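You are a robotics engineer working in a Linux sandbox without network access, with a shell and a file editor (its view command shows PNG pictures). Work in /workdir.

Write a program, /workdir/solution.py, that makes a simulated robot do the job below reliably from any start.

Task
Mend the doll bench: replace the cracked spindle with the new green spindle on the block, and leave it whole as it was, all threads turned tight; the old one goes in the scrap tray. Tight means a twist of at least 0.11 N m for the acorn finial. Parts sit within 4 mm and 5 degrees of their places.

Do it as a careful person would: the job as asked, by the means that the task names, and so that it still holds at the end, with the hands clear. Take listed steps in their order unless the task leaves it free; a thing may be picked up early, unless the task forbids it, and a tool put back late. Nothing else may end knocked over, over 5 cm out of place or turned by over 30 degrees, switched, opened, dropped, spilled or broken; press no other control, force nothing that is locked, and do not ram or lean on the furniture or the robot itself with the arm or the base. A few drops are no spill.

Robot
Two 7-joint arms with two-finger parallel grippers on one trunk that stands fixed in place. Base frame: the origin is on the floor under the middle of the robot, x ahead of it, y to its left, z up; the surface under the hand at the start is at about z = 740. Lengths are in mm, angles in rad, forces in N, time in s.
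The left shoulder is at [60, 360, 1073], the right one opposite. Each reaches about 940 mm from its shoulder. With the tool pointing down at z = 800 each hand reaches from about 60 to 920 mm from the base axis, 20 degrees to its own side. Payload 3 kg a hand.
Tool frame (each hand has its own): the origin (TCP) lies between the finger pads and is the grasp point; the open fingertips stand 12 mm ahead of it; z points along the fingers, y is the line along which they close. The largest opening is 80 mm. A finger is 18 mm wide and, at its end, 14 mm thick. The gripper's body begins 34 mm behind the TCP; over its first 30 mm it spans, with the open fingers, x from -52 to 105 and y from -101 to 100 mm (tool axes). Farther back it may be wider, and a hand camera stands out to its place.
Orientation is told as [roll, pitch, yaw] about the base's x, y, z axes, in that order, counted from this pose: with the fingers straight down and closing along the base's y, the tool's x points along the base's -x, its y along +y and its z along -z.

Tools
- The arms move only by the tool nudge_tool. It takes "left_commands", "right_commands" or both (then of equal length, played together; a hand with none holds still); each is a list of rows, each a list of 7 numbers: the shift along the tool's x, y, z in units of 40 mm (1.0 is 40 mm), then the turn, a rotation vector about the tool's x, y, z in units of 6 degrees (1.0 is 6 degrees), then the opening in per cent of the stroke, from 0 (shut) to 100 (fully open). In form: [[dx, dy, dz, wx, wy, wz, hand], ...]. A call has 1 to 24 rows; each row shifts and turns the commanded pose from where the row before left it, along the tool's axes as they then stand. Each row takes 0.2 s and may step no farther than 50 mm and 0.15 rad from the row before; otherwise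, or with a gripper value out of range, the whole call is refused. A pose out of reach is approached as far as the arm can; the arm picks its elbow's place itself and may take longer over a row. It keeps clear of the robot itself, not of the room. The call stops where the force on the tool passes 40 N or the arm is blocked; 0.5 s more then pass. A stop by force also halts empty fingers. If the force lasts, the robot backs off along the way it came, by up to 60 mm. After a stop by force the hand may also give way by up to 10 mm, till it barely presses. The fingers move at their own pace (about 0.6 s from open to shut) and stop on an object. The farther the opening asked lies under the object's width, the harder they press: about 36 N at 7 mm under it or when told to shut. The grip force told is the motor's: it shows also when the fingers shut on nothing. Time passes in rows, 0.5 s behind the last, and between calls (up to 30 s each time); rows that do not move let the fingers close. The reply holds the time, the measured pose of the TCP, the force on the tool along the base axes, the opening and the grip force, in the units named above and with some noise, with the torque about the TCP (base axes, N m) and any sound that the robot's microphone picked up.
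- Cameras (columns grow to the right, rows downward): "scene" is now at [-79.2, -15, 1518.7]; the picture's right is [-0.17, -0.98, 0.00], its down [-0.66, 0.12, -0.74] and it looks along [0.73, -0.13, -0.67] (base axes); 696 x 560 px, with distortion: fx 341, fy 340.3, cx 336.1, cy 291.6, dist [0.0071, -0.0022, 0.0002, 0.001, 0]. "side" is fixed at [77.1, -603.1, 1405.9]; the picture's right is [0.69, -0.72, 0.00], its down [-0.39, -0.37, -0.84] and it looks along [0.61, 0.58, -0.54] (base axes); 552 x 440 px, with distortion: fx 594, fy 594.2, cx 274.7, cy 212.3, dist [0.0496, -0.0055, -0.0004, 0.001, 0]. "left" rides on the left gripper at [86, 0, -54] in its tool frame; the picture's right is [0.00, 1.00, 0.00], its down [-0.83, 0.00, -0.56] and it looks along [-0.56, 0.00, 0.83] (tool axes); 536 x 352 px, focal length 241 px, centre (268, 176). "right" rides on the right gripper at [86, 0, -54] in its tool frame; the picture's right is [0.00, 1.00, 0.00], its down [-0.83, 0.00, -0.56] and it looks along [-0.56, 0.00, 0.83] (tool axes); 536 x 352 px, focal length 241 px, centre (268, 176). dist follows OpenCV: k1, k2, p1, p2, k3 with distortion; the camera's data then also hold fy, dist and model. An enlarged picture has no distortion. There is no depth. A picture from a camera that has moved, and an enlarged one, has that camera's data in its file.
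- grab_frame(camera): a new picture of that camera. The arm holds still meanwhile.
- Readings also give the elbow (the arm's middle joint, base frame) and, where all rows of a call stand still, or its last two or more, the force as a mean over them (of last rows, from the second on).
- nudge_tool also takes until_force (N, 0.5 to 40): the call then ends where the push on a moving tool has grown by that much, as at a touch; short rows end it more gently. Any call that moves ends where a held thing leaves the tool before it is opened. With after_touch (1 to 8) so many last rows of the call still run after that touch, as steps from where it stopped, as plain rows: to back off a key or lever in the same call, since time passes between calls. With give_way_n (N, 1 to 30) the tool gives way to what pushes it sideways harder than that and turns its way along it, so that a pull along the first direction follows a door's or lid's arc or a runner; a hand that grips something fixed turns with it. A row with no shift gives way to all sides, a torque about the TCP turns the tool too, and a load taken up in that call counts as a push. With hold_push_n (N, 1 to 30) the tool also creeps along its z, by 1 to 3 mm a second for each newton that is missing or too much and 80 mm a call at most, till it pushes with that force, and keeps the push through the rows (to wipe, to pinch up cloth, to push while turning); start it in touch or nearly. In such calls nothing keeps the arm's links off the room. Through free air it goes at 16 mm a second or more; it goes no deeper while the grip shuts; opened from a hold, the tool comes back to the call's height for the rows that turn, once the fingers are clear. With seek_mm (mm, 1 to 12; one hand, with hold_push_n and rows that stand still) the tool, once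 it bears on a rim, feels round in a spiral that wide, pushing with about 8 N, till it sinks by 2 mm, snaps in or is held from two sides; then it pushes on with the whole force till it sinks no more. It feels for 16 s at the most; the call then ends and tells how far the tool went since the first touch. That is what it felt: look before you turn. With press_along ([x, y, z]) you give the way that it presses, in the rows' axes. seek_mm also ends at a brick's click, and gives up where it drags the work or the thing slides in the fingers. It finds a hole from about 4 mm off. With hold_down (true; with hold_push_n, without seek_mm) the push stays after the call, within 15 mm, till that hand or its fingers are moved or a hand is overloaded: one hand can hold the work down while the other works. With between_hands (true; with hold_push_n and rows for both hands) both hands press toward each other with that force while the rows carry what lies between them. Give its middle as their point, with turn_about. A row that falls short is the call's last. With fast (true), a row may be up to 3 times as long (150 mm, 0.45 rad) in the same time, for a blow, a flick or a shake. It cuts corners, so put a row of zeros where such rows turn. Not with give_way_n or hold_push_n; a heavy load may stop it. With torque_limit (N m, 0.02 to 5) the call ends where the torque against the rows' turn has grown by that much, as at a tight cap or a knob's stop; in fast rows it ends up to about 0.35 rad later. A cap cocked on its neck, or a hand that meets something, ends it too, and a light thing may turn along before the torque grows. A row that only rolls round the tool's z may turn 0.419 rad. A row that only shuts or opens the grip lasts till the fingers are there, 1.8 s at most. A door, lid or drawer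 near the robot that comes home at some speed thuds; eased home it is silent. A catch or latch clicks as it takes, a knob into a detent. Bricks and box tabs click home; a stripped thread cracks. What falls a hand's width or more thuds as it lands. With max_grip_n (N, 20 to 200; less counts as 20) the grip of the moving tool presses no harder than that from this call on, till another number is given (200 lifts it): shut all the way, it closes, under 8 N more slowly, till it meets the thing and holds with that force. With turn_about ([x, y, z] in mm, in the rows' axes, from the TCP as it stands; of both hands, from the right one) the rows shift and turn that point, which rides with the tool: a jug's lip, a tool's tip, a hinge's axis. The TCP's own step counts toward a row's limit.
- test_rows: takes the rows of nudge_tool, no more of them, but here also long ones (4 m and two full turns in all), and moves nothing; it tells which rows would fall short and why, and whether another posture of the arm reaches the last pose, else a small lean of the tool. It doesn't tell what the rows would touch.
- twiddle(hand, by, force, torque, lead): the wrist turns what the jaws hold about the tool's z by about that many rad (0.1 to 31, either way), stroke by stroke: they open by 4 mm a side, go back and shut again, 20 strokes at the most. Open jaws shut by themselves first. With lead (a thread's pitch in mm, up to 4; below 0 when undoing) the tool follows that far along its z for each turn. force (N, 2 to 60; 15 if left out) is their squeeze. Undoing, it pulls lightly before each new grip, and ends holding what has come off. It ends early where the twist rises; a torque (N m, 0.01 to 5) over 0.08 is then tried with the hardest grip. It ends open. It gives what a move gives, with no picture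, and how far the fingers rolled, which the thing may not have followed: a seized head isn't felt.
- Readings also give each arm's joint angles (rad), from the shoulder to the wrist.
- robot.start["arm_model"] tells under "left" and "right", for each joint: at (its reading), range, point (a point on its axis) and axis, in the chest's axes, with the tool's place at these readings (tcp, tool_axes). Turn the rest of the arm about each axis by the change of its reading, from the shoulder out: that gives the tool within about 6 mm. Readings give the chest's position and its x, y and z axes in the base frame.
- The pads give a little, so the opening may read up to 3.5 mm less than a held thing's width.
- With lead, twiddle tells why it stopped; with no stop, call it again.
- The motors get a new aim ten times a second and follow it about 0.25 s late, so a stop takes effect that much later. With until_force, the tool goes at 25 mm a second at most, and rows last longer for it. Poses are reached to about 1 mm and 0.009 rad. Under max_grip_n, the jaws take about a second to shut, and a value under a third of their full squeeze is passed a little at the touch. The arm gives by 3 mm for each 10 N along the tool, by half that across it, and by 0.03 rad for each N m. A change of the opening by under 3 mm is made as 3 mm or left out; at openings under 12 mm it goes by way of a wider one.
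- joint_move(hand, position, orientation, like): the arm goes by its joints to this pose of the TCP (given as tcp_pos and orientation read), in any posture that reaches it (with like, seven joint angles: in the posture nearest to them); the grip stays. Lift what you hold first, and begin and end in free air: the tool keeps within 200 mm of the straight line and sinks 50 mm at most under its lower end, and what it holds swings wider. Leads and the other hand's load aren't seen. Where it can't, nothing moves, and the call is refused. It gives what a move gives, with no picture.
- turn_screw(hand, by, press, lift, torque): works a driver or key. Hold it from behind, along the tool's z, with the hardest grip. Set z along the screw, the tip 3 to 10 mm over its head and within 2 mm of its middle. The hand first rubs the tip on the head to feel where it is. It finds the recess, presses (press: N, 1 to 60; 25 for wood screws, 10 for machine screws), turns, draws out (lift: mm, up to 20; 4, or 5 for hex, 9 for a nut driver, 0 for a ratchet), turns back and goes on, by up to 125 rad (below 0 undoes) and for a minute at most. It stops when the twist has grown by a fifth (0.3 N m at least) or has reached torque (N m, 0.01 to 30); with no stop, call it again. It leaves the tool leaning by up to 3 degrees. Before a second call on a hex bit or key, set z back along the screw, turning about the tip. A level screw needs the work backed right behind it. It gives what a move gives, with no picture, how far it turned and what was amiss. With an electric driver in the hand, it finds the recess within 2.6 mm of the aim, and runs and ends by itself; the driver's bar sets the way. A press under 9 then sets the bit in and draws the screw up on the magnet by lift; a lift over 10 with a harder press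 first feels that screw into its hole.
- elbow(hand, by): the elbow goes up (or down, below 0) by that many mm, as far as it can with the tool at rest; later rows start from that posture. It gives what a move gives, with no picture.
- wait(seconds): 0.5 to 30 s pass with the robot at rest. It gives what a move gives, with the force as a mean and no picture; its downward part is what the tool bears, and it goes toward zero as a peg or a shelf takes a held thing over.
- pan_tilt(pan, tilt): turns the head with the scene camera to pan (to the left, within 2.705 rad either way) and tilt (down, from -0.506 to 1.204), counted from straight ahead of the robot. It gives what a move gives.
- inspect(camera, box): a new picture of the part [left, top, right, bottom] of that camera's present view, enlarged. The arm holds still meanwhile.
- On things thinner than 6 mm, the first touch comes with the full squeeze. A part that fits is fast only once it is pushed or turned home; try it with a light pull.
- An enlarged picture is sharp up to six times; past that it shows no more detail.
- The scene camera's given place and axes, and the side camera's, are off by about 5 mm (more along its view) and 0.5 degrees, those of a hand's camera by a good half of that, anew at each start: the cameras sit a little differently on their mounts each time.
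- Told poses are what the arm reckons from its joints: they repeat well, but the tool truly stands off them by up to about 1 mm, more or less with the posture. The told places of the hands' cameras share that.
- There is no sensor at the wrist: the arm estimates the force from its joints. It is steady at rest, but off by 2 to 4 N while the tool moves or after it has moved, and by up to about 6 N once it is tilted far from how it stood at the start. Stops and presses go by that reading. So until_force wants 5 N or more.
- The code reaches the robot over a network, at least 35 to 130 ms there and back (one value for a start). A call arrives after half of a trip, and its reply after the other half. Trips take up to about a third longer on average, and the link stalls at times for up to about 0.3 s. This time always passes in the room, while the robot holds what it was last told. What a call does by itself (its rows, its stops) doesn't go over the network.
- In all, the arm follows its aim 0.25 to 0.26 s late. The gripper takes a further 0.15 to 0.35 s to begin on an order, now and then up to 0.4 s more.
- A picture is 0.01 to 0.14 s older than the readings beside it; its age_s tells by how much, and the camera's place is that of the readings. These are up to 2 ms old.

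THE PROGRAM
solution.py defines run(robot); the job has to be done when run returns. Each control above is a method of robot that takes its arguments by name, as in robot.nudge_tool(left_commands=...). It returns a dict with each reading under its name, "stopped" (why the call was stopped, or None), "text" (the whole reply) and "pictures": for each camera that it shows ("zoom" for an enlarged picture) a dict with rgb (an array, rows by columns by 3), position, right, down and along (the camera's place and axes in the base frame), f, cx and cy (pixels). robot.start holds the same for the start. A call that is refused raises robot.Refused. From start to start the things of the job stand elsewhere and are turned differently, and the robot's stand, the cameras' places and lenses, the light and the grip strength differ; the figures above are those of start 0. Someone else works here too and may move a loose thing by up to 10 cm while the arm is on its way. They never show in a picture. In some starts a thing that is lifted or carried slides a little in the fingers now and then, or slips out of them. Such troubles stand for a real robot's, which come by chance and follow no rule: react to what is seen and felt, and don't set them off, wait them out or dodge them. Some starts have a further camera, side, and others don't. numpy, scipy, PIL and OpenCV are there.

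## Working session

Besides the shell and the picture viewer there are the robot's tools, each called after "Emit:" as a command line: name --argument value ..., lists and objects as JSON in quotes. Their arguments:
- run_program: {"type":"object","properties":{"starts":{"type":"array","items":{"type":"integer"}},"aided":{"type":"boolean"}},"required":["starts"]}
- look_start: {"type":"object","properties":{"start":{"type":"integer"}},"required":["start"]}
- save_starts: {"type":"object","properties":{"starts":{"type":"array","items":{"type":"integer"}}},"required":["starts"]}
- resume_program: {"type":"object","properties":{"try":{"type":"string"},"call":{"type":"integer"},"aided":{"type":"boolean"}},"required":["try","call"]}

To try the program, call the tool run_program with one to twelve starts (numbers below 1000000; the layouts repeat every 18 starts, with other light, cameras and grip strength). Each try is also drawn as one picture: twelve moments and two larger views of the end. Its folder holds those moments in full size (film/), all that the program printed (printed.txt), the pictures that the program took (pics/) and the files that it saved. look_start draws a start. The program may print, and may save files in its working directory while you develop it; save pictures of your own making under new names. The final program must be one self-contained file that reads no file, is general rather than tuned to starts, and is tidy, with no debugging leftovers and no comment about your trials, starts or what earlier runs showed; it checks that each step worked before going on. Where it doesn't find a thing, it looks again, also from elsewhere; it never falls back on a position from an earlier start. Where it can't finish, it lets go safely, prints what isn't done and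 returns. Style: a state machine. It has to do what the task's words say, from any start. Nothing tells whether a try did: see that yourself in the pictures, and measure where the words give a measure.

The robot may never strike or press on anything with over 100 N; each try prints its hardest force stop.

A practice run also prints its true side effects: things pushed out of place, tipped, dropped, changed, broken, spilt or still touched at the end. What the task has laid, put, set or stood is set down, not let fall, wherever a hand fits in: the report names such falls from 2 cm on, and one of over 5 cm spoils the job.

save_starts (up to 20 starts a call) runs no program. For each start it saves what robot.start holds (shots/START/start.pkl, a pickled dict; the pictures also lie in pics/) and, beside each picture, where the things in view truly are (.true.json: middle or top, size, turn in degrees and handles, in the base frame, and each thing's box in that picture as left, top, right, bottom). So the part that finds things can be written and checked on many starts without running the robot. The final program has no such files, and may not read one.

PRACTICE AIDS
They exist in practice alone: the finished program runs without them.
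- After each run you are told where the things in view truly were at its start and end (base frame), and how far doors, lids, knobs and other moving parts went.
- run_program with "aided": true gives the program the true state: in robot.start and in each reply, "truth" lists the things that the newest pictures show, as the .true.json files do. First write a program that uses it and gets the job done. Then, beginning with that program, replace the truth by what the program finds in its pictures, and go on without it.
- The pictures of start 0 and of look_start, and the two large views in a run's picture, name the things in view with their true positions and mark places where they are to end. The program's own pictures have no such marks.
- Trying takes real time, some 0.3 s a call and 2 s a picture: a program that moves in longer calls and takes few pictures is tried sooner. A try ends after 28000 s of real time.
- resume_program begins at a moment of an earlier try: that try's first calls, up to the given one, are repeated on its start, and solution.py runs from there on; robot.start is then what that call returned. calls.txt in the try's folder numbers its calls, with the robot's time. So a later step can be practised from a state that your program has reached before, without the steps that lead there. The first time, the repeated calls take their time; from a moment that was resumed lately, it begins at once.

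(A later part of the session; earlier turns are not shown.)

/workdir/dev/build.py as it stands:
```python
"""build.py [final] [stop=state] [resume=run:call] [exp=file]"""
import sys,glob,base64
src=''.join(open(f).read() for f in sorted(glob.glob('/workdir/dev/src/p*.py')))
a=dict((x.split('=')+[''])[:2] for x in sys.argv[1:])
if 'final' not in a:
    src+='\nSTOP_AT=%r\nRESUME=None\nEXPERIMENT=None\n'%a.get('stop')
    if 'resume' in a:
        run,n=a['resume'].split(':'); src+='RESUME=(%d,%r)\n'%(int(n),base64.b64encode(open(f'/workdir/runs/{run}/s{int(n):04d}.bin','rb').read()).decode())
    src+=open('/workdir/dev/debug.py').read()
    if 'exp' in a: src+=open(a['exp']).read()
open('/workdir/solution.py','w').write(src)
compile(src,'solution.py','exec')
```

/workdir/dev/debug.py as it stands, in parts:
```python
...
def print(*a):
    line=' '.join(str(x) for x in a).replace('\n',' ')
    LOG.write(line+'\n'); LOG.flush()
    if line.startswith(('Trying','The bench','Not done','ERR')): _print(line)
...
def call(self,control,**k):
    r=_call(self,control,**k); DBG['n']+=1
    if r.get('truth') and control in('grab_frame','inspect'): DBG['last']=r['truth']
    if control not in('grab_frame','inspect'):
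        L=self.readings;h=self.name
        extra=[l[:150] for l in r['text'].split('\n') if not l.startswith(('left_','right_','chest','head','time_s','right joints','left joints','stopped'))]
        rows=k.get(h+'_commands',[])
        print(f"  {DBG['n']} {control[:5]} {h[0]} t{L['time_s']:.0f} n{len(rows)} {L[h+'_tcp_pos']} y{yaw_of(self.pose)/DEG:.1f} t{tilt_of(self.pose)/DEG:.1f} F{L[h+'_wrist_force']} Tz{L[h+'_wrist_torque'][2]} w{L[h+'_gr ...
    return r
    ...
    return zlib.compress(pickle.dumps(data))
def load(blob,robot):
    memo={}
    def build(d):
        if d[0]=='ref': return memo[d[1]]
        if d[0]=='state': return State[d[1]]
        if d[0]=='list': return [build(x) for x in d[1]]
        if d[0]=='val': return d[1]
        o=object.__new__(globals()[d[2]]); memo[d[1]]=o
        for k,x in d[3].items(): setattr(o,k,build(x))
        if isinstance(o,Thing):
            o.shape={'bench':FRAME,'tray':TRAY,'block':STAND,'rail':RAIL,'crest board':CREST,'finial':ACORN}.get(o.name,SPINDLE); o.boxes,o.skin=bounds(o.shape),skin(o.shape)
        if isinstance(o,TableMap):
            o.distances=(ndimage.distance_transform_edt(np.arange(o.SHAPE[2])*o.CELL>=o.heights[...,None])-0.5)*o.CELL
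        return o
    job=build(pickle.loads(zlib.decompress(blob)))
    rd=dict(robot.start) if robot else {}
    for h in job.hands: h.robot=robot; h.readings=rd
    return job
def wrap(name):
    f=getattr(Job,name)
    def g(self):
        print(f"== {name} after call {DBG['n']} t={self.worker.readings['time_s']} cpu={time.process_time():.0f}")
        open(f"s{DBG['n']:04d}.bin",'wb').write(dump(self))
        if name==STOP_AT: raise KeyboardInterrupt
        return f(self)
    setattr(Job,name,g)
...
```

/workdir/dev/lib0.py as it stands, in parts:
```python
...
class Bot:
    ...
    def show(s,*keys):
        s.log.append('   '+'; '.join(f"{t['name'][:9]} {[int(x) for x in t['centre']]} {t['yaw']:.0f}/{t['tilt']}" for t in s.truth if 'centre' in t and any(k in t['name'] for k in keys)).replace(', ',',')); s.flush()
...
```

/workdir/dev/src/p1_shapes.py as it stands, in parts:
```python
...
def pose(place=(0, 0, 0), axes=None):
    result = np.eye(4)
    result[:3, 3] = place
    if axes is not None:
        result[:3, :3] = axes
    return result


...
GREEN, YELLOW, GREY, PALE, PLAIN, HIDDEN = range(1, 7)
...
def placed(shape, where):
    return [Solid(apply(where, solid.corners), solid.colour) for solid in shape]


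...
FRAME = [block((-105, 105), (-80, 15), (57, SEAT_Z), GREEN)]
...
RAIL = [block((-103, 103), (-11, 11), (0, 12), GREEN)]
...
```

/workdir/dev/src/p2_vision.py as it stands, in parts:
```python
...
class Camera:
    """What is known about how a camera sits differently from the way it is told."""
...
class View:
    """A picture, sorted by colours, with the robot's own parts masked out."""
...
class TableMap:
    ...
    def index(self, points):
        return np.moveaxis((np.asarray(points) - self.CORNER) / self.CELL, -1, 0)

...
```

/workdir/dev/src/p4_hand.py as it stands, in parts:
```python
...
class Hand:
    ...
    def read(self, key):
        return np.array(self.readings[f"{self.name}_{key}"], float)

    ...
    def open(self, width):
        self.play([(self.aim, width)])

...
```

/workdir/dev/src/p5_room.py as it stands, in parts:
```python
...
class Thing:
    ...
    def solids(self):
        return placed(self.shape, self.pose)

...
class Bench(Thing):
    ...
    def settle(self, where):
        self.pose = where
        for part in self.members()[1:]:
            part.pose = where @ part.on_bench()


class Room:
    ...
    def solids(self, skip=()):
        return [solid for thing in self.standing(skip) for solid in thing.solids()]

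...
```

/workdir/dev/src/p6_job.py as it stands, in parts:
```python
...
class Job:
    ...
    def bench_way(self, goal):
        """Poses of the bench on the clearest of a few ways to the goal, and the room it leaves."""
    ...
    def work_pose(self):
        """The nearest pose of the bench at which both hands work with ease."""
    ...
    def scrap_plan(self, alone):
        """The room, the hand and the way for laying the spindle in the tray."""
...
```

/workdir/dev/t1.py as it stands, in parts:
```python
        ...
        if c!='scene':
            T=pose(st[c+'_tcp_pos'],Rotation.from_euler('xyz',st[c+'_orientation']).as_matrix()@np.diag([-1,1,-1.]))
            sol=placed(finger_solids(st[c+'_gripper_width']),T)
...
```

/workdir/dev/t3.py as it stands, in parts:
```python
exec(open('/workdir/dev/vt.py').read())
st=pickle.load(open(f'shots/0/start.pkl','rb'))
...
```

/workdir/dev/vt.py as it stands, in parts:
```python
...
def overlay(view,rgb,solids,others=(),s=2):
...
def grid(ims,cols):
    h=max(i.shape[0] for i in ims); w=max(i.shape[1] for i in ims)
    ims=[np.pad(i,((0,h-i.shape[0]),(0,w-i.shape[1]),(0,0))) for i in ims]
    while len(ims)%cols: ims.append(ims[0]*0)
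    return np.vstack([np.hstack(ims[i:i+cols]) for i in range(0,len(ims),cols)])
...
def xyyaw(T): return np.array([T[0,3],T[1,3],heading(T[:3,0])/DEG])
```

```bash
cd /workdir; cut -c1-190 runs/017_start5/log.txt | sed -n 7,28p
cat > dev/off.py <<'E'
exec(open('/workdir/dev/vt.py').read())
import builtins
_dbg=open('/workdir/dev/debug.py').read()
import zlib,base64
exec(_dbg[_dbg.index('def load(blob'):_dbg.index('def wrap(name')])
import re
def state(run,n=None):
    fs=sorted(glob.glob(f'/workdir/runs/{run}/s*.bin')); f=fs[-1] if n is None else f'/workdir/runs/{run}/s{n:04d}.bin'
    job=load(open(f,'rb').read(),None); n=int(f[-8:-4])
    rd=job.hands[0].readings
    for h in job.hands:
        ls=[l for l in open(f'/workdir/runs/{run}/log.txt') if re.match(r'  \d+ \w+ '+h.name[0]+' t',l) and int(l.split()[0])<=n]
        q=json.loads(re.search(r' q(\[.*?\])',ls[-1]).group(1))
        rd[h.name+'_joint angles']=q; rd[h.name+'_gripper_width']=float(re.search(r' w([\d.]+)',ls[-1]).group(1)); rd[h.name+'_tcp_pos']=h.aim[:3,3]
        rd[h.name+'_orientation']=Rotation.from_matrix(h.aim[:3,:3]*(-1,1,-1)).as_euler('xyz')
    return job
def first(s): return os.path.basename(glob.glob(f'/workdir/runs/01[678]_start{s}')[0])
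def plan_image(job,extra=(),k=0.45):
    m=job.room.map; x0,x1,y0,y1=330,1130,-700,500
    im=np.zeros((int((x1-x0)*k),int((y1-y0)*k),3),np.uint8)
    X,Y=np.meshgrid(x1-np.arange(im.shape[0])/k,y1-np.arange(im.shape[1])/k,indexing='ij')
    i=np.clip(np.rint((X-250)/10).astype(int),0,99); j=np.clip(np.rint((Y+850)/10).astype(int),0,169)
    im[:]=np.where(m.top[i,j][...,None],(150,190,220),(60,60,60)); im[...,0]+=(m.heights[i,j]/280*190).astype(np.uint8)*(~m.top[i,j])
    def px(p): return np.rint(np.column_stack([(y1-p[:,1])*k,(x1-p[:,0])*k])).astype(np.int32)
    col={GREEN:(0,150,0),YELLOW:(0,230,230),GREY:(120,110,110),PALE:(200,230,250),PLAIN:(0,0,0),HIDDEN:(0,0,0)}
    for s in sorted(job.room.solids(),key=lambda s:s.corners[:,2].max()): cv2.fillConvexPoly(im,cv2.convexHull(px(s.corners)),col[s.colour])
    for sol,c in extra:
        for s in sol: cv2.polylines(im,[cv2.convexHull(px(s.corners))],True,c,1)
    return im
E
cat > dev/t4.py <<'E'
exec(open('/workdir/dev/off.py').read())
ims=[]
for s in range(18):
    job=state(first(s)); t=time.process_time(); ex=[]
    try:
        g=job.work_pose(); now=job.bench.pose; room=job.bench_way(g)[1]; job.bench.settle(g); sp=job.scrap_plan(True); job.bench.settle(now)
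        print(s,job.worker.name,xyyaw(now),'->',xyyaw(g),'way',round(room),'scrap',round(sp[0]),sp[1].name,'t',round(time.process_time()-t,1))
        ex=[(placed(FRAME[:1]+placed(RAIL,pose()),g),(0,0,255))]
    except Setback as e: print(s,e)
    im=plan_image(job,ex,0.3); cv2.putText(im,str(s),(5,20),0,0.7,(255,255,255),2); ims.append(im)
cv2.imwrite('/workdir/pics/plan.png',grid(ims,4))
E
python3 dev/t4.py
```

```text
== study after call 5 t=4.0 cpu=5
  6 nudge l t11 n7 [399.3,430.5,1180.0] y0.0 t0.0 F[2.6,0.2,-0.7] Tz-0.27 w79.9 g0.1 q[0.24,-0.73,-0.33,2.41,-0.22,1.43,0.02]  
  7 nudge r t17 n24 [684.0,-194.0,1056.5] y-168.5 t-0.1 F[1.1,-0.6,-0.9] Tz0.08 w60.1 g0.0 q[0.12,0.31,0.16,1.69,-0.05,1.14,-3.05]  
  8 nudge r t18 n2 [690.6,-191.2,1050.8] y-160.9 t-0.1 F[1.0,-0.7,-1.0] Tz-0.05 w60.1 g0.1 q[0.11,0.34,0.18,1.67,-0.07,1.14,-3.17]  
  9 view right
  10 nudge r t21 n13 [662.2,-248.3,1050.7] y-251.0 t0.1 F[1.7,0.4,-0.6] Tz-0.08 w60.1 g0.1 q[0.17,0.21,0.01,1.85,-0.0,1.08,-1.72]  
  11 nudge r t22 n2 [663.1,-249.6,1049.7] y-250.9 t0.1 F[1.4,-0.3,-0.5] Tz0.1 w60.1 g0.0 q[0.17,0.21,0.01,1.85,-0.0,1.08,-1.72]  
  12 view right
  13 nudge r t26 n13 [606.2,-222.2,1049.9] y19.2 t0.0 F[2.2,-0.5,-1.5] Tz-0.04 w60.1 g0.1 q[0.28,0.07,-0.04,2.04,0.0,1.03,-0.09]  
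  14 view right
  15 nudge r t29 n13 [633.6,-164.9,1050.4] y-70.6 t0.2 F[0.7,-0.8,-0.6] Tz0.24 w60.1 g0.1 q[0.39,0.19,-0.07,1.87,0.02,1.08,1.55]  
  16 view right
calibration 0.9185875654220581 [array([-0.54, -2.06, -4.14,  0.01, -0.  ,  0.  ]), array([-0.16,  1.04, -1.49, -0.  , -0.  ,  0.  ]), array([ 1.05,  3.43, -3.27,  0.  , -0.  , -0.  ])]
    track tray ok=True s0.82 n990 at [ 812.51 -184.42  740.  ] moved [-0.56  2.2   0.  ] -0.72 ERR [ 2.51 -0.42  0.  ] scrap tray [810,-184,756] -82/0
    track new spindle ok=True s0.80 n282 at [ 738.6  -411.79  752.  ] moved [-1.21 -1.29  0.  ] 0.00 ERR [ 1.6  -1.79  0.  ] green spindl [737,-410,806] -95/0
  17 nudge r t33 n13 [545.7,-243.1,1004.2] y19.5 t-0.0 F[1.2,0.5,-0.6] Tz0.12 w60.1 g0.0 q[0.3,-0.06,-0.06,2.32,0.0,0.88,-0.11]  
  18 view right
  19 view right
    track bench ok=True s0.91 n473 at [ 650.09 -205.97  740.  ] moved [0.06 0.88 0.  ] -0.01 ERR [0.95 1.92] -0.08
marks [0.   0.   0.51 0.  ]
== turn_bench after call 19 t=33.1 cpu=6
0 right [ 677.99 -158.24  -38.95] -> [ 673.81 -211.66 -150.  ] way 44 scrap 18 right t 0.8
1 right [ 602.42 -187.18  -81.  ] -> [ 555.97 -224.26 -170.  ] way 24 scrap 18 right t 1.1
2 right [ 691.31 -155.96  -52.78] -> [ 656.55 -226.16 -160.  ] way 45 scrap 18 right t 0.9
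3 right [ 701.02  -55.18 -133.57] -> [ 633.73  -60.93 -150.  ] way 28 scrap 18 right t 1.2
4 right [ 613.2  -101.51  -34.47] -> [ 629.16 -140.31  170.  ] way 32 scrap 18 right t 1.1
5 right [ 650.09 -205.97  -70.92] -> [ 610.49 -267.13 -160.  ] way 51 scrap 17 right t 1.2
6 right [ 669.96 -225.08  -39.51] -> [ 620.4  -280.69 -160.  ] way 46 scrap 18 right t 0.9
7 right [ 737.76 -296.7  -150.68] -> [ 672.96 -258.91 -160.  ] way 63 scrap 18 right t 0.6
8 right [ 770.29 -207.93  -98.61] -> [ 689.27 -233.61 -160.  ] way 76 scrap 18 right t 0.7
9 right [ 586.47 -127.12 -121.11] -> [ 569.76 -140.87 -160.  ] way 48 scrap 18 right t 0.7
10 right [ 625.47 -152.12 -117.4 ] -> [ 542.26 -149.17 -170.  ] way 34 scrap 18 right t 0.7
11 right [ 673.65 -193.74  -27.66] -> [ 669.68 -253.06 -160.  ] way 60 scrap 18 right t 0.8
12 right [ 708.4  -243.18  -94.33] -> [ 672.24 -248.88 -150.  ] way 46 scrap 18 right t 0.7
13 right [718.99  76.98 -82.31] -> [641.14 -39.38 170.  ] way 45 scrap 11 left t 1.6
14 right [ 725.21 -187.24 -103.63] -> [ 673.62 -212.08 -180.  ] way 54 scrap 18 right t 0.8
15 right [ 749.57  -79.97 -131.59] -> [659.62 -90.41 170.  ] way 31 scrap 11 left t 4.1
16 right [ 831.13 -253.75 -105.92] -> [ 674.23 -196.84  170.  ] way 53 scrap 18 right t 0.7
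17 right [ 580.18 -163.1   -61.26] -> [ 562.8  -189.27 -160.  ] way 29 scrap 18 right t 1.0
```

View /workdir/pics/plan.png

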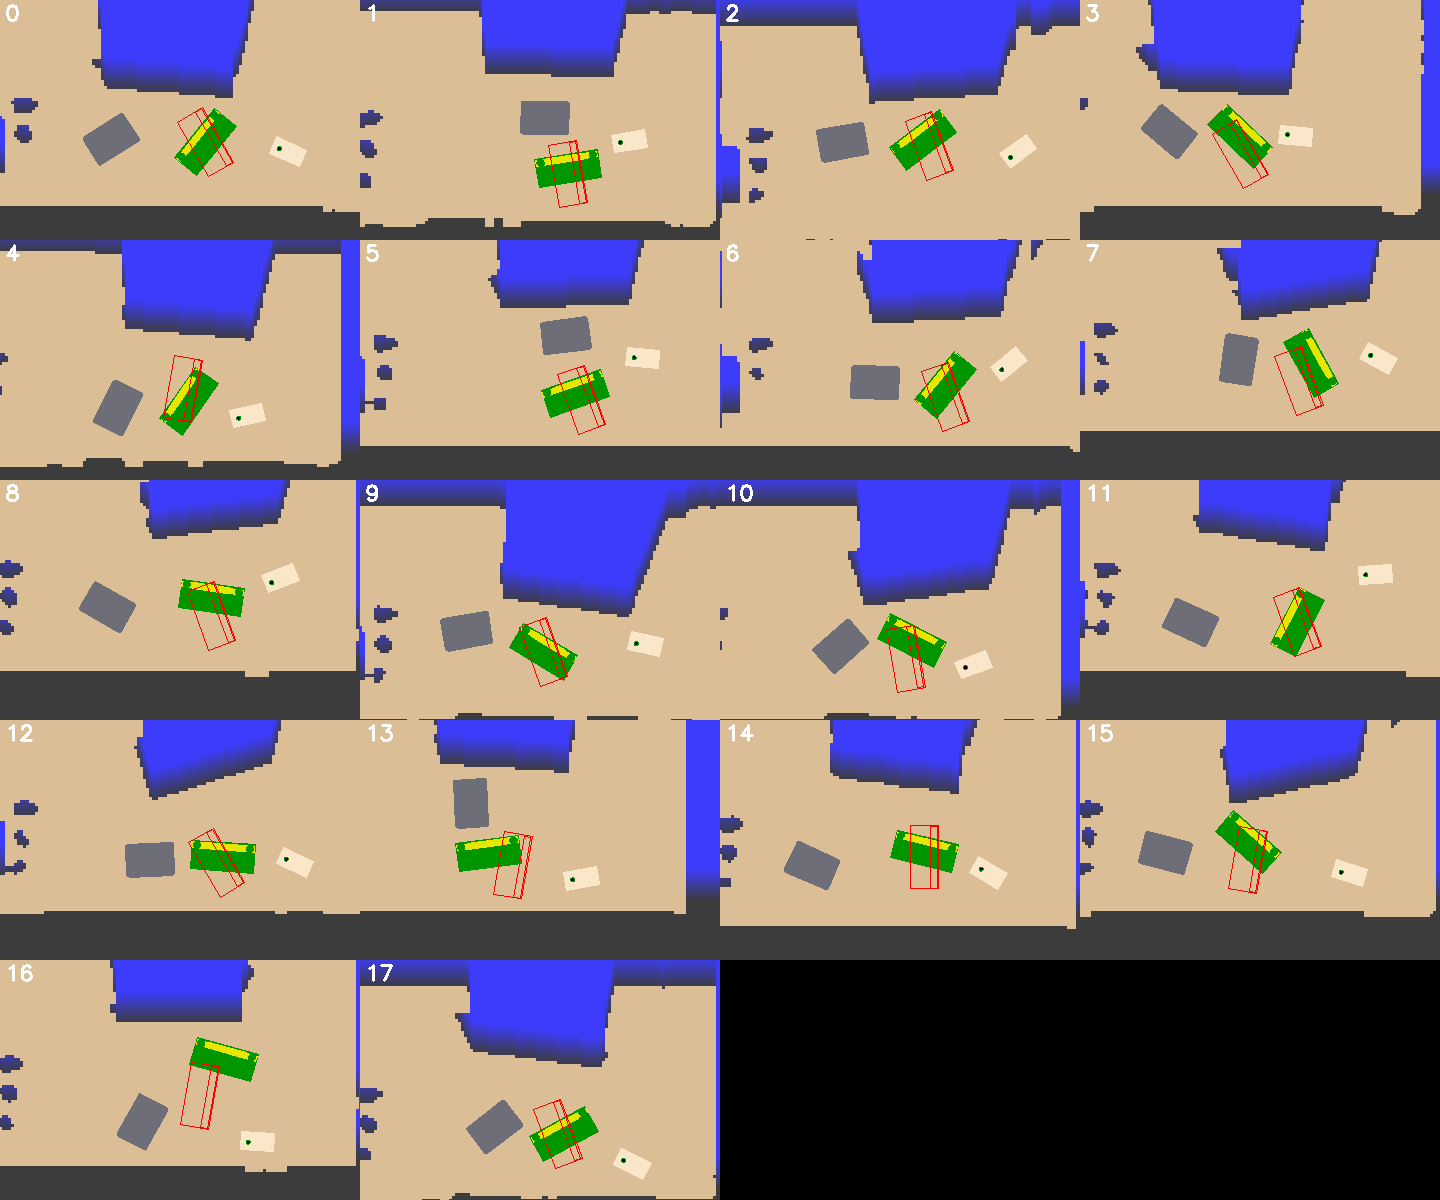

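```bash
cd /workdir; python3 dev/build.py
```

```text
(no output)
```

Emit:
run_program --starts '[0,8]' --aided true

```text
start 0: the program ran to its end; ended at 211 s after 109 calls; force stops 0; side effects: doll seat is still touched; picture: runs/019_start0/film.png
truly, at the start (base frame, mm): doll bench seat middle [657.0, -183.0, 841.0], turned -39.0 degrees; green spindle middle [638.0, -126.0, 857.0], turned -39.0 degrees; green spindle middle [665.0, -147.0, 857.0], turned -39.0 degrees; green spindle middle [636.0, -427.0, 806.0], turned -113.0 degrees; green spindle middle [717.0, -190.0, 857.0], turned -39.0 degrees; spindle rail middle [678.0, -158.0, 907.0], turned -39.0 degrees; yellow crest board middle [678.0, -158.0, 933.0], turned -39.0 degrees; acorn finial middle [610.0, -103.0, 946.0], turned -39.0 degrees; acorn finial middle [746.0, -214.0, 946.0], turned -39.0 degrees; cracked spindle middle [691.0, -169.0, 857.0], turned -39.0 degrees; doll scrap top [668.0, 129.0, 744.0], turned -57.0 degrees; scrap tray middle [668.0, 129.0, 756.0], turned -57.0 degrees
truly, at the end (base frame, mm): doll bench seat middle [646.0, -180.0, 841.0], turned -159.0 degrees; green spindle middle [705.0, -192.0, 857.0], turned -159.0 degrees; green spindle middle [673.0, -205.0, 857.0], turned -159.0 degrees; green spindle middle [636.0, -427.0, 806.0], turned -113.0 degrees; green spindle middle [610.0, -229.0, 857.0], turned -159.0 degrees; spindle rail middle [658.0, -211.0, 907.0], turned -159.0 degrees; yellow crest board middle [658.0, -211.0, 933.0], turned -159.0 degrees; acorn finial middle [760.0, -380.0, 756.0], turned 124.0 degrees; acorn finial middle [575.0, -243.0, 947.0], turned -88.0 degrees; cracked spindle middle [641.0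, -217.0, 857.0], turned -159.0 degrees; doll scrap top [668.0, 129.0, 744.0], turned -57.0 degrees; block middle [625.0, -452.0, 752.0], turned -113.0 degrees; leaflet middle [915.0, -72.0, 873.0], turned -95.0 degrees; scrap tray middle [668.0, 129.0, 756.0], turned -57.0 degrees
Trying to take off the finials, the crest board and the rail: the bench isn't where it was.
Trying to take off the finials, the crest board and the rail: the bench isn't where it was.
Trying to take off the finials, the crest board and the rail: the bench isn't where it was.
Trying to take off the finials, the crest board and the rail: the bench isn't where it was.
Trying to take off the finials, the crest board and the rail: the right hand was stopped: out of reach.
Trying to take off the finials, the crest board and the rail: the right hand was stopped: out of reach.
Trying to take off the finials, the crest board and the rail: the right hand was stopped: out of reach.

start 8: the program ran to its end; ended at 236 s after 125 calls; force stops 0; side effects: doll seat is still touched; picture: runs/019_start8/film.png
truly, at the start (base frame, mm): doll bench seat middle [737.0, -203.0, 841.0], turned -99.0 degrees; green spindle middle [777.0, -157.0, 857.0], turned -99.0 degrees; green spindle middle [772.0, -191.0, 857.0], turned -99.0 degrees; green spindle middle [789.0, -402.0, 806.0], turned -69.0 degrees; green spindle middle [762.0, -258.0, 857.0], turned -99.0 degrees; spindle rail middle [769.0, -208.0, 907.0], turned -99.0 degrees; yellow crest board middle [769.0, -208.0, 933.0], turned -99.0 degrees; acorn finial middle [782.0, -121.0, 946.0], turned -99.0 degrees; acorn finial middle [756.0, -295.0, 946.0], turned -99.0 degrees; cracked spindle middle [767.0, -224.0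, 857.0], turned -99.0 degrees; doll scrap top [707.0, 141.0, 744.0], turned -121.0 degrees
truly, at the end (base frame, mm): doll bench seat middle [679.0, -203.0, 841.0], turned -161.0 degrees; green spindle middle [737.0, -216.0, 857.0], turned -161.0 degrees; green spindle middle [705.0, -227.0, 857.0], turned -161.0 degrees; green spindle middle [789.0, -402.0, 806.0], turned -69.0 degrees; green spindle middle [641.0, -250.0, 857.0], turned -161.0 degrees; spindle rail middle [689.0, -233.0, 907.0], turned -160.0 degrees; yellow crest board middle [689.0, -233.0, 933.0], turned -161.0 degrees; acorn finial middle [599.0, -380.0, 756.0], turned 157.0 degrees; acorn finial middle [606.0, -263.0, 946.0], turned -125.0 degrees; cracked spindle middle [673.0, -239.0, 857.0], turned -161.0 degrees; doll scrap top [707.0, 141.0, 744.0], turned -121.0 degrees; block middle [799.0, -429.0, 752.0], turned -69.0 degrees; leaflet middle [1053.0, -204.0, 873.0], turned -83.0 degrees; scrap tray middle [707.0, 141.0, 756.0], turned -121.0 degrees
Trying to take off the finials, the crest board and the rail: the stroke was stopped: out of reach.
Trying to take off the finials, the crest board and the rail: the stroke was stopped: out of reach.
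Trying to take off the finials, the crest board and the rail: the stroke was stopped: out of reach.
Trying to take off the finials, the crest board and the rail: the stroke was stopped: out of reach.
Trying to take off the finials, the crest board and the rail: the stroke was stopped: out of reach.
Trying to take off the finials, the crest board and the rail: the stroke was stopped: out of reach.
Trying to take off the finials, the crest board and the rail: the stroke was stopped: out of reach.
```

```bash
cd /workdir; sed -n '/== turn_bench/,$p' runs/019_start0/log.txt | cut -c1-230 | sed -E 's/ q\[[^]]*\]//' | awk 'NR<=34 || (NR>=52 && NR<=110)'
```

```text
== turn_bench after call 15 t=24.0 cpu=5
  16 nudge r t28 n13 [678.0,-158.4,1000.0] y-219.1 t0.1 F[-1.5,-0.1,1.1] Tz0.11 w40.0 g0.1  
  17 view right
    track bench ok=True s0.69 n272 at [ 678.07 -158.71  740.  ] moved [ 0.22 -0.29  0.  ] 0.08 ERR [ 0.57 -0.33] 0.28
  18 nudge r t31 n7 [678.0,-158.3,938.2] y-219.2 t0.2 F[-1.7,0.5,1.6] Tz0.12 w40.0 g0.0  
  19 nudge r t32 n2 [678.0,-158.5,938.1] y-219.2 t0.1 F[-2.0,0.3,1.5] Tz0.11 w16.9 g36.1  
  20 nudge r t33 n4 [677.9,-158.5,942.8] y-219.2 t0.1 F[-2.1,1.0,-3.1] Tz0.06 w16.9 g36.3  
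  21 nudge r t39 n24 [663.1,-207.6,944.1] y41.7 t0.0 F[-2.2,1.7,-2.5] Tz0.07 w16.9 g35.8  
  22 nudge r t41 n6 [649.1,-213.7,944.2] y20.1 t0.2 F[-1.7,-0.1,-4.3] Tz-0.09 w16.9 g35.6  
  23 nudge r t42 n4 [648.9,-213.8,938.3] y20.1 t0.3 F[-2.2,-0.4,-3.7] Tz0.06 w16.9 g35.7  
  24 nudge r t43 n1 [648.9,-213.7,938.5] y20.1 t-0.2 F[-2.2,-0.4,0.9] Tz0.06 w40.0 g0.1  
  25 nudge r t45 n5 [648.1,-214.1,1013.8] y20.1 t-0.2 F[-1.9,1.6,1.1] Tz-0.08 w40.0 g0.0  
  26 view right
    track bench ok=True s0.75 n269 at [ 649.08 -214.37  740.  ] moved [-0.96  0.99  0.  ] 0.08 ERR [0.19 0.38] 0.08
== take_apart after call 26 t=44.8 cpu=6
  27 nudge l t49 n16 [604.3,-92.7,944.9] y-69.7 t-60.1 F[-0.3,-3.8,-0.9] Tz-0.07 w23.5 g0.1  
  28 view right
    track bench ok=True s0.74 n270 at [ 649.04 -214.29  740.  ] moved [ 0.01 -0.09  0.  ] 0.01 ERR [0.2  0.29] 0.09
  29 nudge l t51 n5 [617.9,-129.5,844.7] y-69.7 t-60.0 F[-1.5,-3.8,-0.6] Tz0.07 w23.5 g0.1  
  30 nudge l t52 n6 [640.1,-188.1,844.8] y-69.7 t-60.0 F[0.5,-2.3,-0.7] Tz-0.13 w23.5 g0.0  
  31 nudge l t54 n5 [639.9,-188.4,830.5] y-69.7 t-60.0 F[-1.6,-3.8,-0.8] Tz-0.01 w23.5 g0.1  
  32 nudge l t55 n3 [641.7,-190.9,829.3] y-69.8 t-61.2 F[-0.3,-3.6,23.1] Tz0.03 w23.5 g0.1  
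  33 nudge r t57 n4 [731.5,-183.6,1010.8] y20.1 t-0.1 F[-1.8,1.6,0.5] Tz0.1 w34.1 g0.0  
  34 view right
    track bench ok=False s0.52 n180 at [ 649.04 -214.29  740.  ] moved [-0.  0.  0.] -0.00 ERR [0.2  0.29] 0.09
Trying to take off the finials, the crest board and the rail: the bench isn't where it was.
  35 nudge r t59 n1 [731.5,-183.3,1010.9] y20.1 t-0.1 F[-1.7,1.2,0.4] Tz0.13 w42.0 g0.1  
  36 nudge r t61 n7 [731.6,-183.8,1060.0] y20.1 t-0.1 F[-1.8,1.5,1.1] Tz-0.01 w42.0 g0.0  
== take_apart after call 36 t=60.8 cpu=6
  37 nudge r t62 n3 [732.0,-184.3,1009.7] y20.1 t0.1 F[-2.8,1.8,0.4] Tz0.14 w34.1 g0.0  
  38 view right
    track bench ok=False s0.52 n191 at [ 649.04 -214.29  740.  ] moved [-0.  0.  0.] -0.00 ERR [0.2  0.29] 0.09
Trying to take off the finials, the crest board and the rail: the bench isn't where it was.
  39 nudge r t63 n1 [731.8,-184.3,1009.5] y20.1 t0.1 F[-2.3,1.2,-0.6] Tz0.15 w42.0 g0.1  
  50 view right
    track bench ok=True s0.55 n186 at [ 649.28 -213.24  740.  ] moved [-0.59 -0.9   0.  ] -0.84 ERR [-0.38 -0.61] -0.75
  51 nudge r t78 n12 [732.0,-183.7,948.7] y-15.3 t-0.3 F[-2.0,0.3,0.5] Tz0.1 w34.1 g0.0  
  52 nudge r t80 n2 [732.4,-183.7,948.2] y-15.2 t-0.3 F[-2.1,-0.1,0.2] Tz0.07 w22.7 g36.1  
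  53 nudge r t82 n7 [732.4,-183.3,948.2] y54.8 t-0.2 F[-1.2,4.8,2.5] Tz-0.02 w22.7 g36.1  
  54 nudge r t83 n1 [732.3,-183.8,947.8] y54.8 t-0.2 F[-1.1,2.2,1.5] Tz-0.02 w33.7 g0.1  
  55 nudge r t84 n2 [732.1,-183.5,956.3] y54.8 t-0.2 F[-2.3,1.1,0.5] Tz-0.05 w30.6 g0.2  
  56 nudge r t86 n8 [731.6,-184.4,956.1] y-90.4 t0.1 F[-1.5,0.6,2.1] Tz0.12 w30.6 g0.0  
  57 nudge r t90 n15 [731.4,-184.1,956.4] y-151.0 t0.0 F[-4.2,1.0,-0.3] Tz0.0 w23.1 g17.7  
  58 nudge r t94 n14 [732.7,-184.4,956.0] y-90.7 t0.1 F[-2.8,-0.4,0.1] Tz0.04 w30.1 g0.0  
  59 nudge r t98 n15 [732.0,-183.7,957.2] y-150.6 t-0.1 F[-3.9,1.3,3.9] Tz-0.11 w22.9 g18.1  
  60 nudge r t102 n14 [731.9,-184.1,956.0] y-90.8 t0.2 F[-1.6,0.9,-0.6] Tz0.1 w30.8 g0.0  
  61 nudge r t107 n15 [731.7,-183.9,956.6] y-151.0 t0.1 F[-2.8,1.7,1.3] Tz-0.09 w22.9 g17.8  
  62 nudge r t110 n14 [732.4,-183.9,956.7] y-90.8 t0.0 F[-2.5,1.0,1.3] Tz0.01 w30.8 g0.1  
  63 nudge r t115 n15 [731.9,-183.8,956.9] y-151.0 t0.3 F[-4.1,1.8,3.2] Tz-0.08 w23.1 g17.8  
  64 nudge r t119 n14 [732.0,-184.2,955.9] y-90.7 t0.2 F[-1.7,1.3,-0.1] Tz-0.05 w30.1 g0.0  
  65 nudge r t123 n15 [731.8,-183.9,957.1] y-150.7 t0.3 F[-5.3,2.2,3.7] Tz-0.03 w22.9 g17.8  
  66 nudge r t128 n14 [732.6,-184.1,956.1] y-90.7 t-0.1 F[-2.2,1.3,1.4] Tz-0.02 w30.8 g0.0  
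  67 nudge r t132 n15 [731.2,-183.9,957.1] y-150.7 t0.2 F[-5.2,1.4,3.6] Tz0.07 w23.1 g17.7  
  68 nudge r t136 n14 [732.6,-184.1,955.4] y-90.6 t0.2 F[-2.4,0.9,0.4] Tz0.0 w29.9 g0.0  
  69 nudge r t140 n15 [732.4,-183.8,956.9] y-151.1 t0.4 F[-2.6,0.7,2.4] Tz0.07 w23.1 g18.0  
  70 nudge r t144 n14 [732.0,-184.7,955.8] y-91.0 t0.1 F[-2.2,1.3,0.8] Tz-0.02 w30.1 g0.1  
  71 nudge r t148 n15 [732.0,-184.3,955.7] y-151.0 t0.2 F[-4.6,-0.6,1.3] Tz0.02 w22.7 g17.0  
  72 nudge r t152 n14 [732.1,-184.7,955.5] y-91.0 t-0.0 F[-2.0,1.0,0.9] Tz-0.07 w30.6 g0.1  
  73 nudge r t154 n6 [732.3,-183.7,956.5] y19.6 t-0.2 F[-2.1,1.1,1.5] Tz0.0 w30.6 g0.2  
  74 nudge r t155 n4 [732.4,-183.8,1011.3] y19.5 t-0.2 F[-2.8,0.5,0.6] Tz-0.03 w30.6 g0.0  
  75 nudge r t156 n2 [732.6,-183.9,1014.7] y19.5 t-0.3 F[-1.6,0.8,-0.5] Tz-0.11 w39.6 g0.0  
  76 view right
    track bench ok=True s0.56 n181 at [ 649.03 -212.77  740.  ] moved [ 0.08 -0.53  0.  ] -0.24 ERR [-0.27 -1.04] -0.89
  77 nudge r t158 n7 [732.2,-184.0,952.3] y19.5 t-0.3 F[-2.5,0.4,1.0] Tz0.07 w39.6 g0.0  
  78 nudge r t160 n2 [731.9,-183.5,952.8] y19.5 t-0.3 F[-2.7,0.2,1.0] Tz0.02 w22.7 g36.1  
  79 nudge r t161 n4 [731.9,-183.1,958.4] y19.6 t-0.3 F[-2.7,1.0,0.9] Tz-0.02 w22.7 g36.3  
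  80 wait r t162 n0 [731.9,-183.2,958.2] y19.5 t-0.3 F[-2.8,1.2,0.9] Tz-0.02 w22.7 g36.4  
  81 nudge r t164 n5 [732.3,-183.7,973.3] y19.5 t-0.3 F[-2.2,1.0,0.4] Tz-0.04 w22.7 g35.8  
  82 nudge r t168 n15 [761.1,-380.1,786.0] y0.2 t-0.2 F[-1.8,-0.4,0.0] Tz-0.14 w22.7 g35.7  
  83 view right
    grip finial s1.00 n73 shift [-1.08 -0.07  0.27] turn [-0.02  1.63 -0.02] ERR(tool) [-1.28 -0.18 -0.23] acorn finial [761,-380,785] 124/0
  84 nudge r t169 n4 [760.1,-379.5,764.2] y0.2 t-1.7 F[-3.3,0.9,0.6] Tz-0.09 w22.7 g36.3  
  85 nudge r t171 n4 [760.0,-379.9,756.0] y0.2 t-1.7 F[-1.8,-0.3,4.3] Tz0.16 w22.7 g36.3  
  86 nudge r t172 n1 [759.4,-379.9,754.8] y0.2 t-1.7 F[-2.3,1.2,0.8] Tz0.13 w36.5 g0.0  
  87 nudge r t174 n6 [759.5,-379.3,816.9] y0.2 t-1.7 F[-1.6,0.2,0.3] Tz0.08 w36.5 g0.1  
  88 view right
    track finial ok=True s1.00 n88 at [ 761.15 -379.77  740.  ] moved [1.15 0.23 0.  ] 0.00 ERR [ 1.15  0.23 -0.7 ] acorn finial [760,-380,756] 124/0
== take_apart after call 88 t=174.3 cpu=7
  89 nudge r t179 n16 [566.7,-242.4,1009.5] y19.3 t-0.2 F[-2.3,0.8,0.1] Tz0.07 w33.7 g0.0  
  90 view right
    track bench ok=True s0.74 n219 at [ 649.27 -214.06  740.  ] moved [0.19 1.31 0.  ] 0.90 ERR [-0.06  0.32] -0.10
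  91 nudge r t182 n11 [567.2,-244.6,947.6] y-14.7 t-0.2 F[-1.8,1.6,1.4] Tz0.08 w33.7 g0.1  
  92 nudge r t183 n2 [566.6,-244.2,948.2] y-14.7 t-0.3 F[-1.7,2.8,1.0] Tz0.17 w22.7 g35.7  
  93 nudge r t185 n7 [566.6,-244.0,948.3] y55.7 t-0.2 F[-4.2,3.6,2.9] Tz-0.01 w22.7 g35.9  
  94 nudge r t188 n1 [566.6,-243.9,948.1] y56.0 t-0.2 F[-1.3,0.5,1.2] Tz-0.06 w33.7 g0.0  
  95 nudge r t188 n2 [567.0,-244.8,956.4] y55.5 t-0.2 F[-0.5,1.5,0.7] Tz-0.01 w30.6 g0.1  
  96 nudge r t190 n8 [566.9,-244.3,955.7] y-77.1 t0.1 F[-2.3,1.5,0.2] Tz-0.04 w30.6 g0.0  ['right hand out of reach,approached as far as the arm can: row 7 (row 7: the arm would meet the other
Trying to take off the finials, the crest board and the rail: the right hand was stopped: out of reach.
  97 nudge r t192 n1 [567.3,-244.2,956.2] y-77.0 t-0.0 F[-2.0,1.7,0.3] Tz-0.07 w38.5 g0.0  
  98 nudge r t194 n7 [567.2,-244.5,1005.5] y-77.0 t-0.0 F[-0.8,1.0,0.6] Tz-0.07 w38.5 g0.0  
== take_apart after call 98 t=193.7 cpu=8
  99 nudge r t197 n14 [567.1,-244.5,1009.3] y20.3 t-0.3 F[-0.8,0.6,-0.1] Tz-0.03 w33.7 g0.0  
  100 view right
```

```bash
cd /workdir; grep -h 'out of reach,' runs/019_start[08]/log.txt | cut -c1-400 | head -4; grep -A3 -E "^ *96 " runs/019_start0/calls.txt | cut -c1-600; ls runs/019_start0 | head -30 | tr '\n' ' '
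cat >> dev/off.py <<'E'
def rec_view(run,n,job=None):
    r=pickle.load(open(f'/workdir/runs/{run}/v{n:04d}.pkl','rb')); p=dict(r['picture']); p['rgb']=cv2.imdecode(p['rgb'],1)
    cam=Camera(); cam.error=r['error']; v=View(cam,p,[]); m=np.unpackbits(r['masked'])[:v.masked.size].reshape(v.masked.shape); v.masked=(m*HIDDEN).astype(np.uint8)
    if job:
        for t,(name,ps,fitted,proud,seat) in zip(job.room.things,r['things']):
            t.pose=ps
            if fitted is not None: t.fitted,t.proud,t.seat=fitted,proud,seat
        for h in job.hands:
            h.load=None
            if h.name==r['hand'] and r['load'] is not None and r['load'] is not False: h.load=job.room.things[r['load']]; h.grip=r['grip']
    return v,p['rgb'],r
E
cat > dev/show.py <<'E'
"""show.py run n n n : overlays of the bench and loose things as believed"""
exec(open('/workdir/dev/off.py').read())
run=sys.argv[1]; job=state(run); ims=[]
for n in sys.argv[2:]:
    v,rgb,r=rec_view(run,int(n),job); sol=job.room.solids()
    if r['load'] is not None: sol+=placed(job.room.things[r['load']].shape,r['tool']@r['grip'])
    im=overlay(v,rgb,sol,s=1.5); cv2.putText(im,n,(5,20),0,0.7,(255,255,255),2); ims.append(im)
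cv2.imwrite('/workdir/pics/show.png',grid(ims,2))
E
python3 dev/show.py 019_start0 17 34 83 90
```

```text
  96 nudge r t190 n8 [566.9,-244.3,955.7] y-77.1 t0.1 F[-2.3,1.5,0.2] Tz-0.04 w30.6 g0.0 q[0.29,0.08,-0.07,2.3,0.01,0.77,1.56]  ['right hand out of reach,approached as far as the arm can: row 7 (row 7: the arm would meet the other arm; short by 0.0 mm and 0.262 rad)']
  102 nudge r t201 n6 [569.8,-244.3,955.8] y-75.6 t0.1 F[-1.4,0.9,0.6] Tz-0.01 w30.6 g0.0 q[0.34,0.08,-0.12,2.29,0.02,0.76,1.53]  ['right hand out of reach,approached as far as the arm can: row 5 (row 5: the arm would meet the other arm; short by 0.0 mm and 0.279 rad)']
  109 nudge r t211 n6 [575.5,-242.2,956.4] y7.4 t0.1 F[-1.3,1.3,-0.2] Tz-0.03 w30.6 g0.0 q[0.32,0.1,-0.1,2.26,0.02,0.78,0.08]  ['right hand out of reach,approached as far as the arm can: row 1 (row 1: the arm would meet the other arm; short by 0.0 mm and 0.175 rad)']
  76 nudge r t164 n7 [608.0,-263.9,949.6] y-10.5 t0.1 F[2.9,-0.6,1.7] Tz-0.03 w22.8 g35.5 q[0.3,0.19,-0.12,2.17,0.03,0.79,0.34]  ['right hand out of reach,approached as far as the arm can: row 1 (row 1: the arm would meet the other arm; short by 0.0 mm and 0.122 rad)']
96 190.5 s nudge_tool
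97 191.7 s nudge_tool
98 193.7 s nudge_tool
99 197.1 s nudge_tool
calls.txt film film.png log.txt pics printed.txt s0000.bin s0005.bin s0015.bin s0026.bin s0036.bin s0040.bin s0044.bin s0048.bin s0088.bin s0098.bin s0104.bin solution.py v0003.pkl v0004.pkl v0005.pkl v0008.pkl v0010.pkl v0012.pkl v0014.pkl v0015.pkl v0017.pkl v0026.pkl v0028.pkl v0034.pkl 
```

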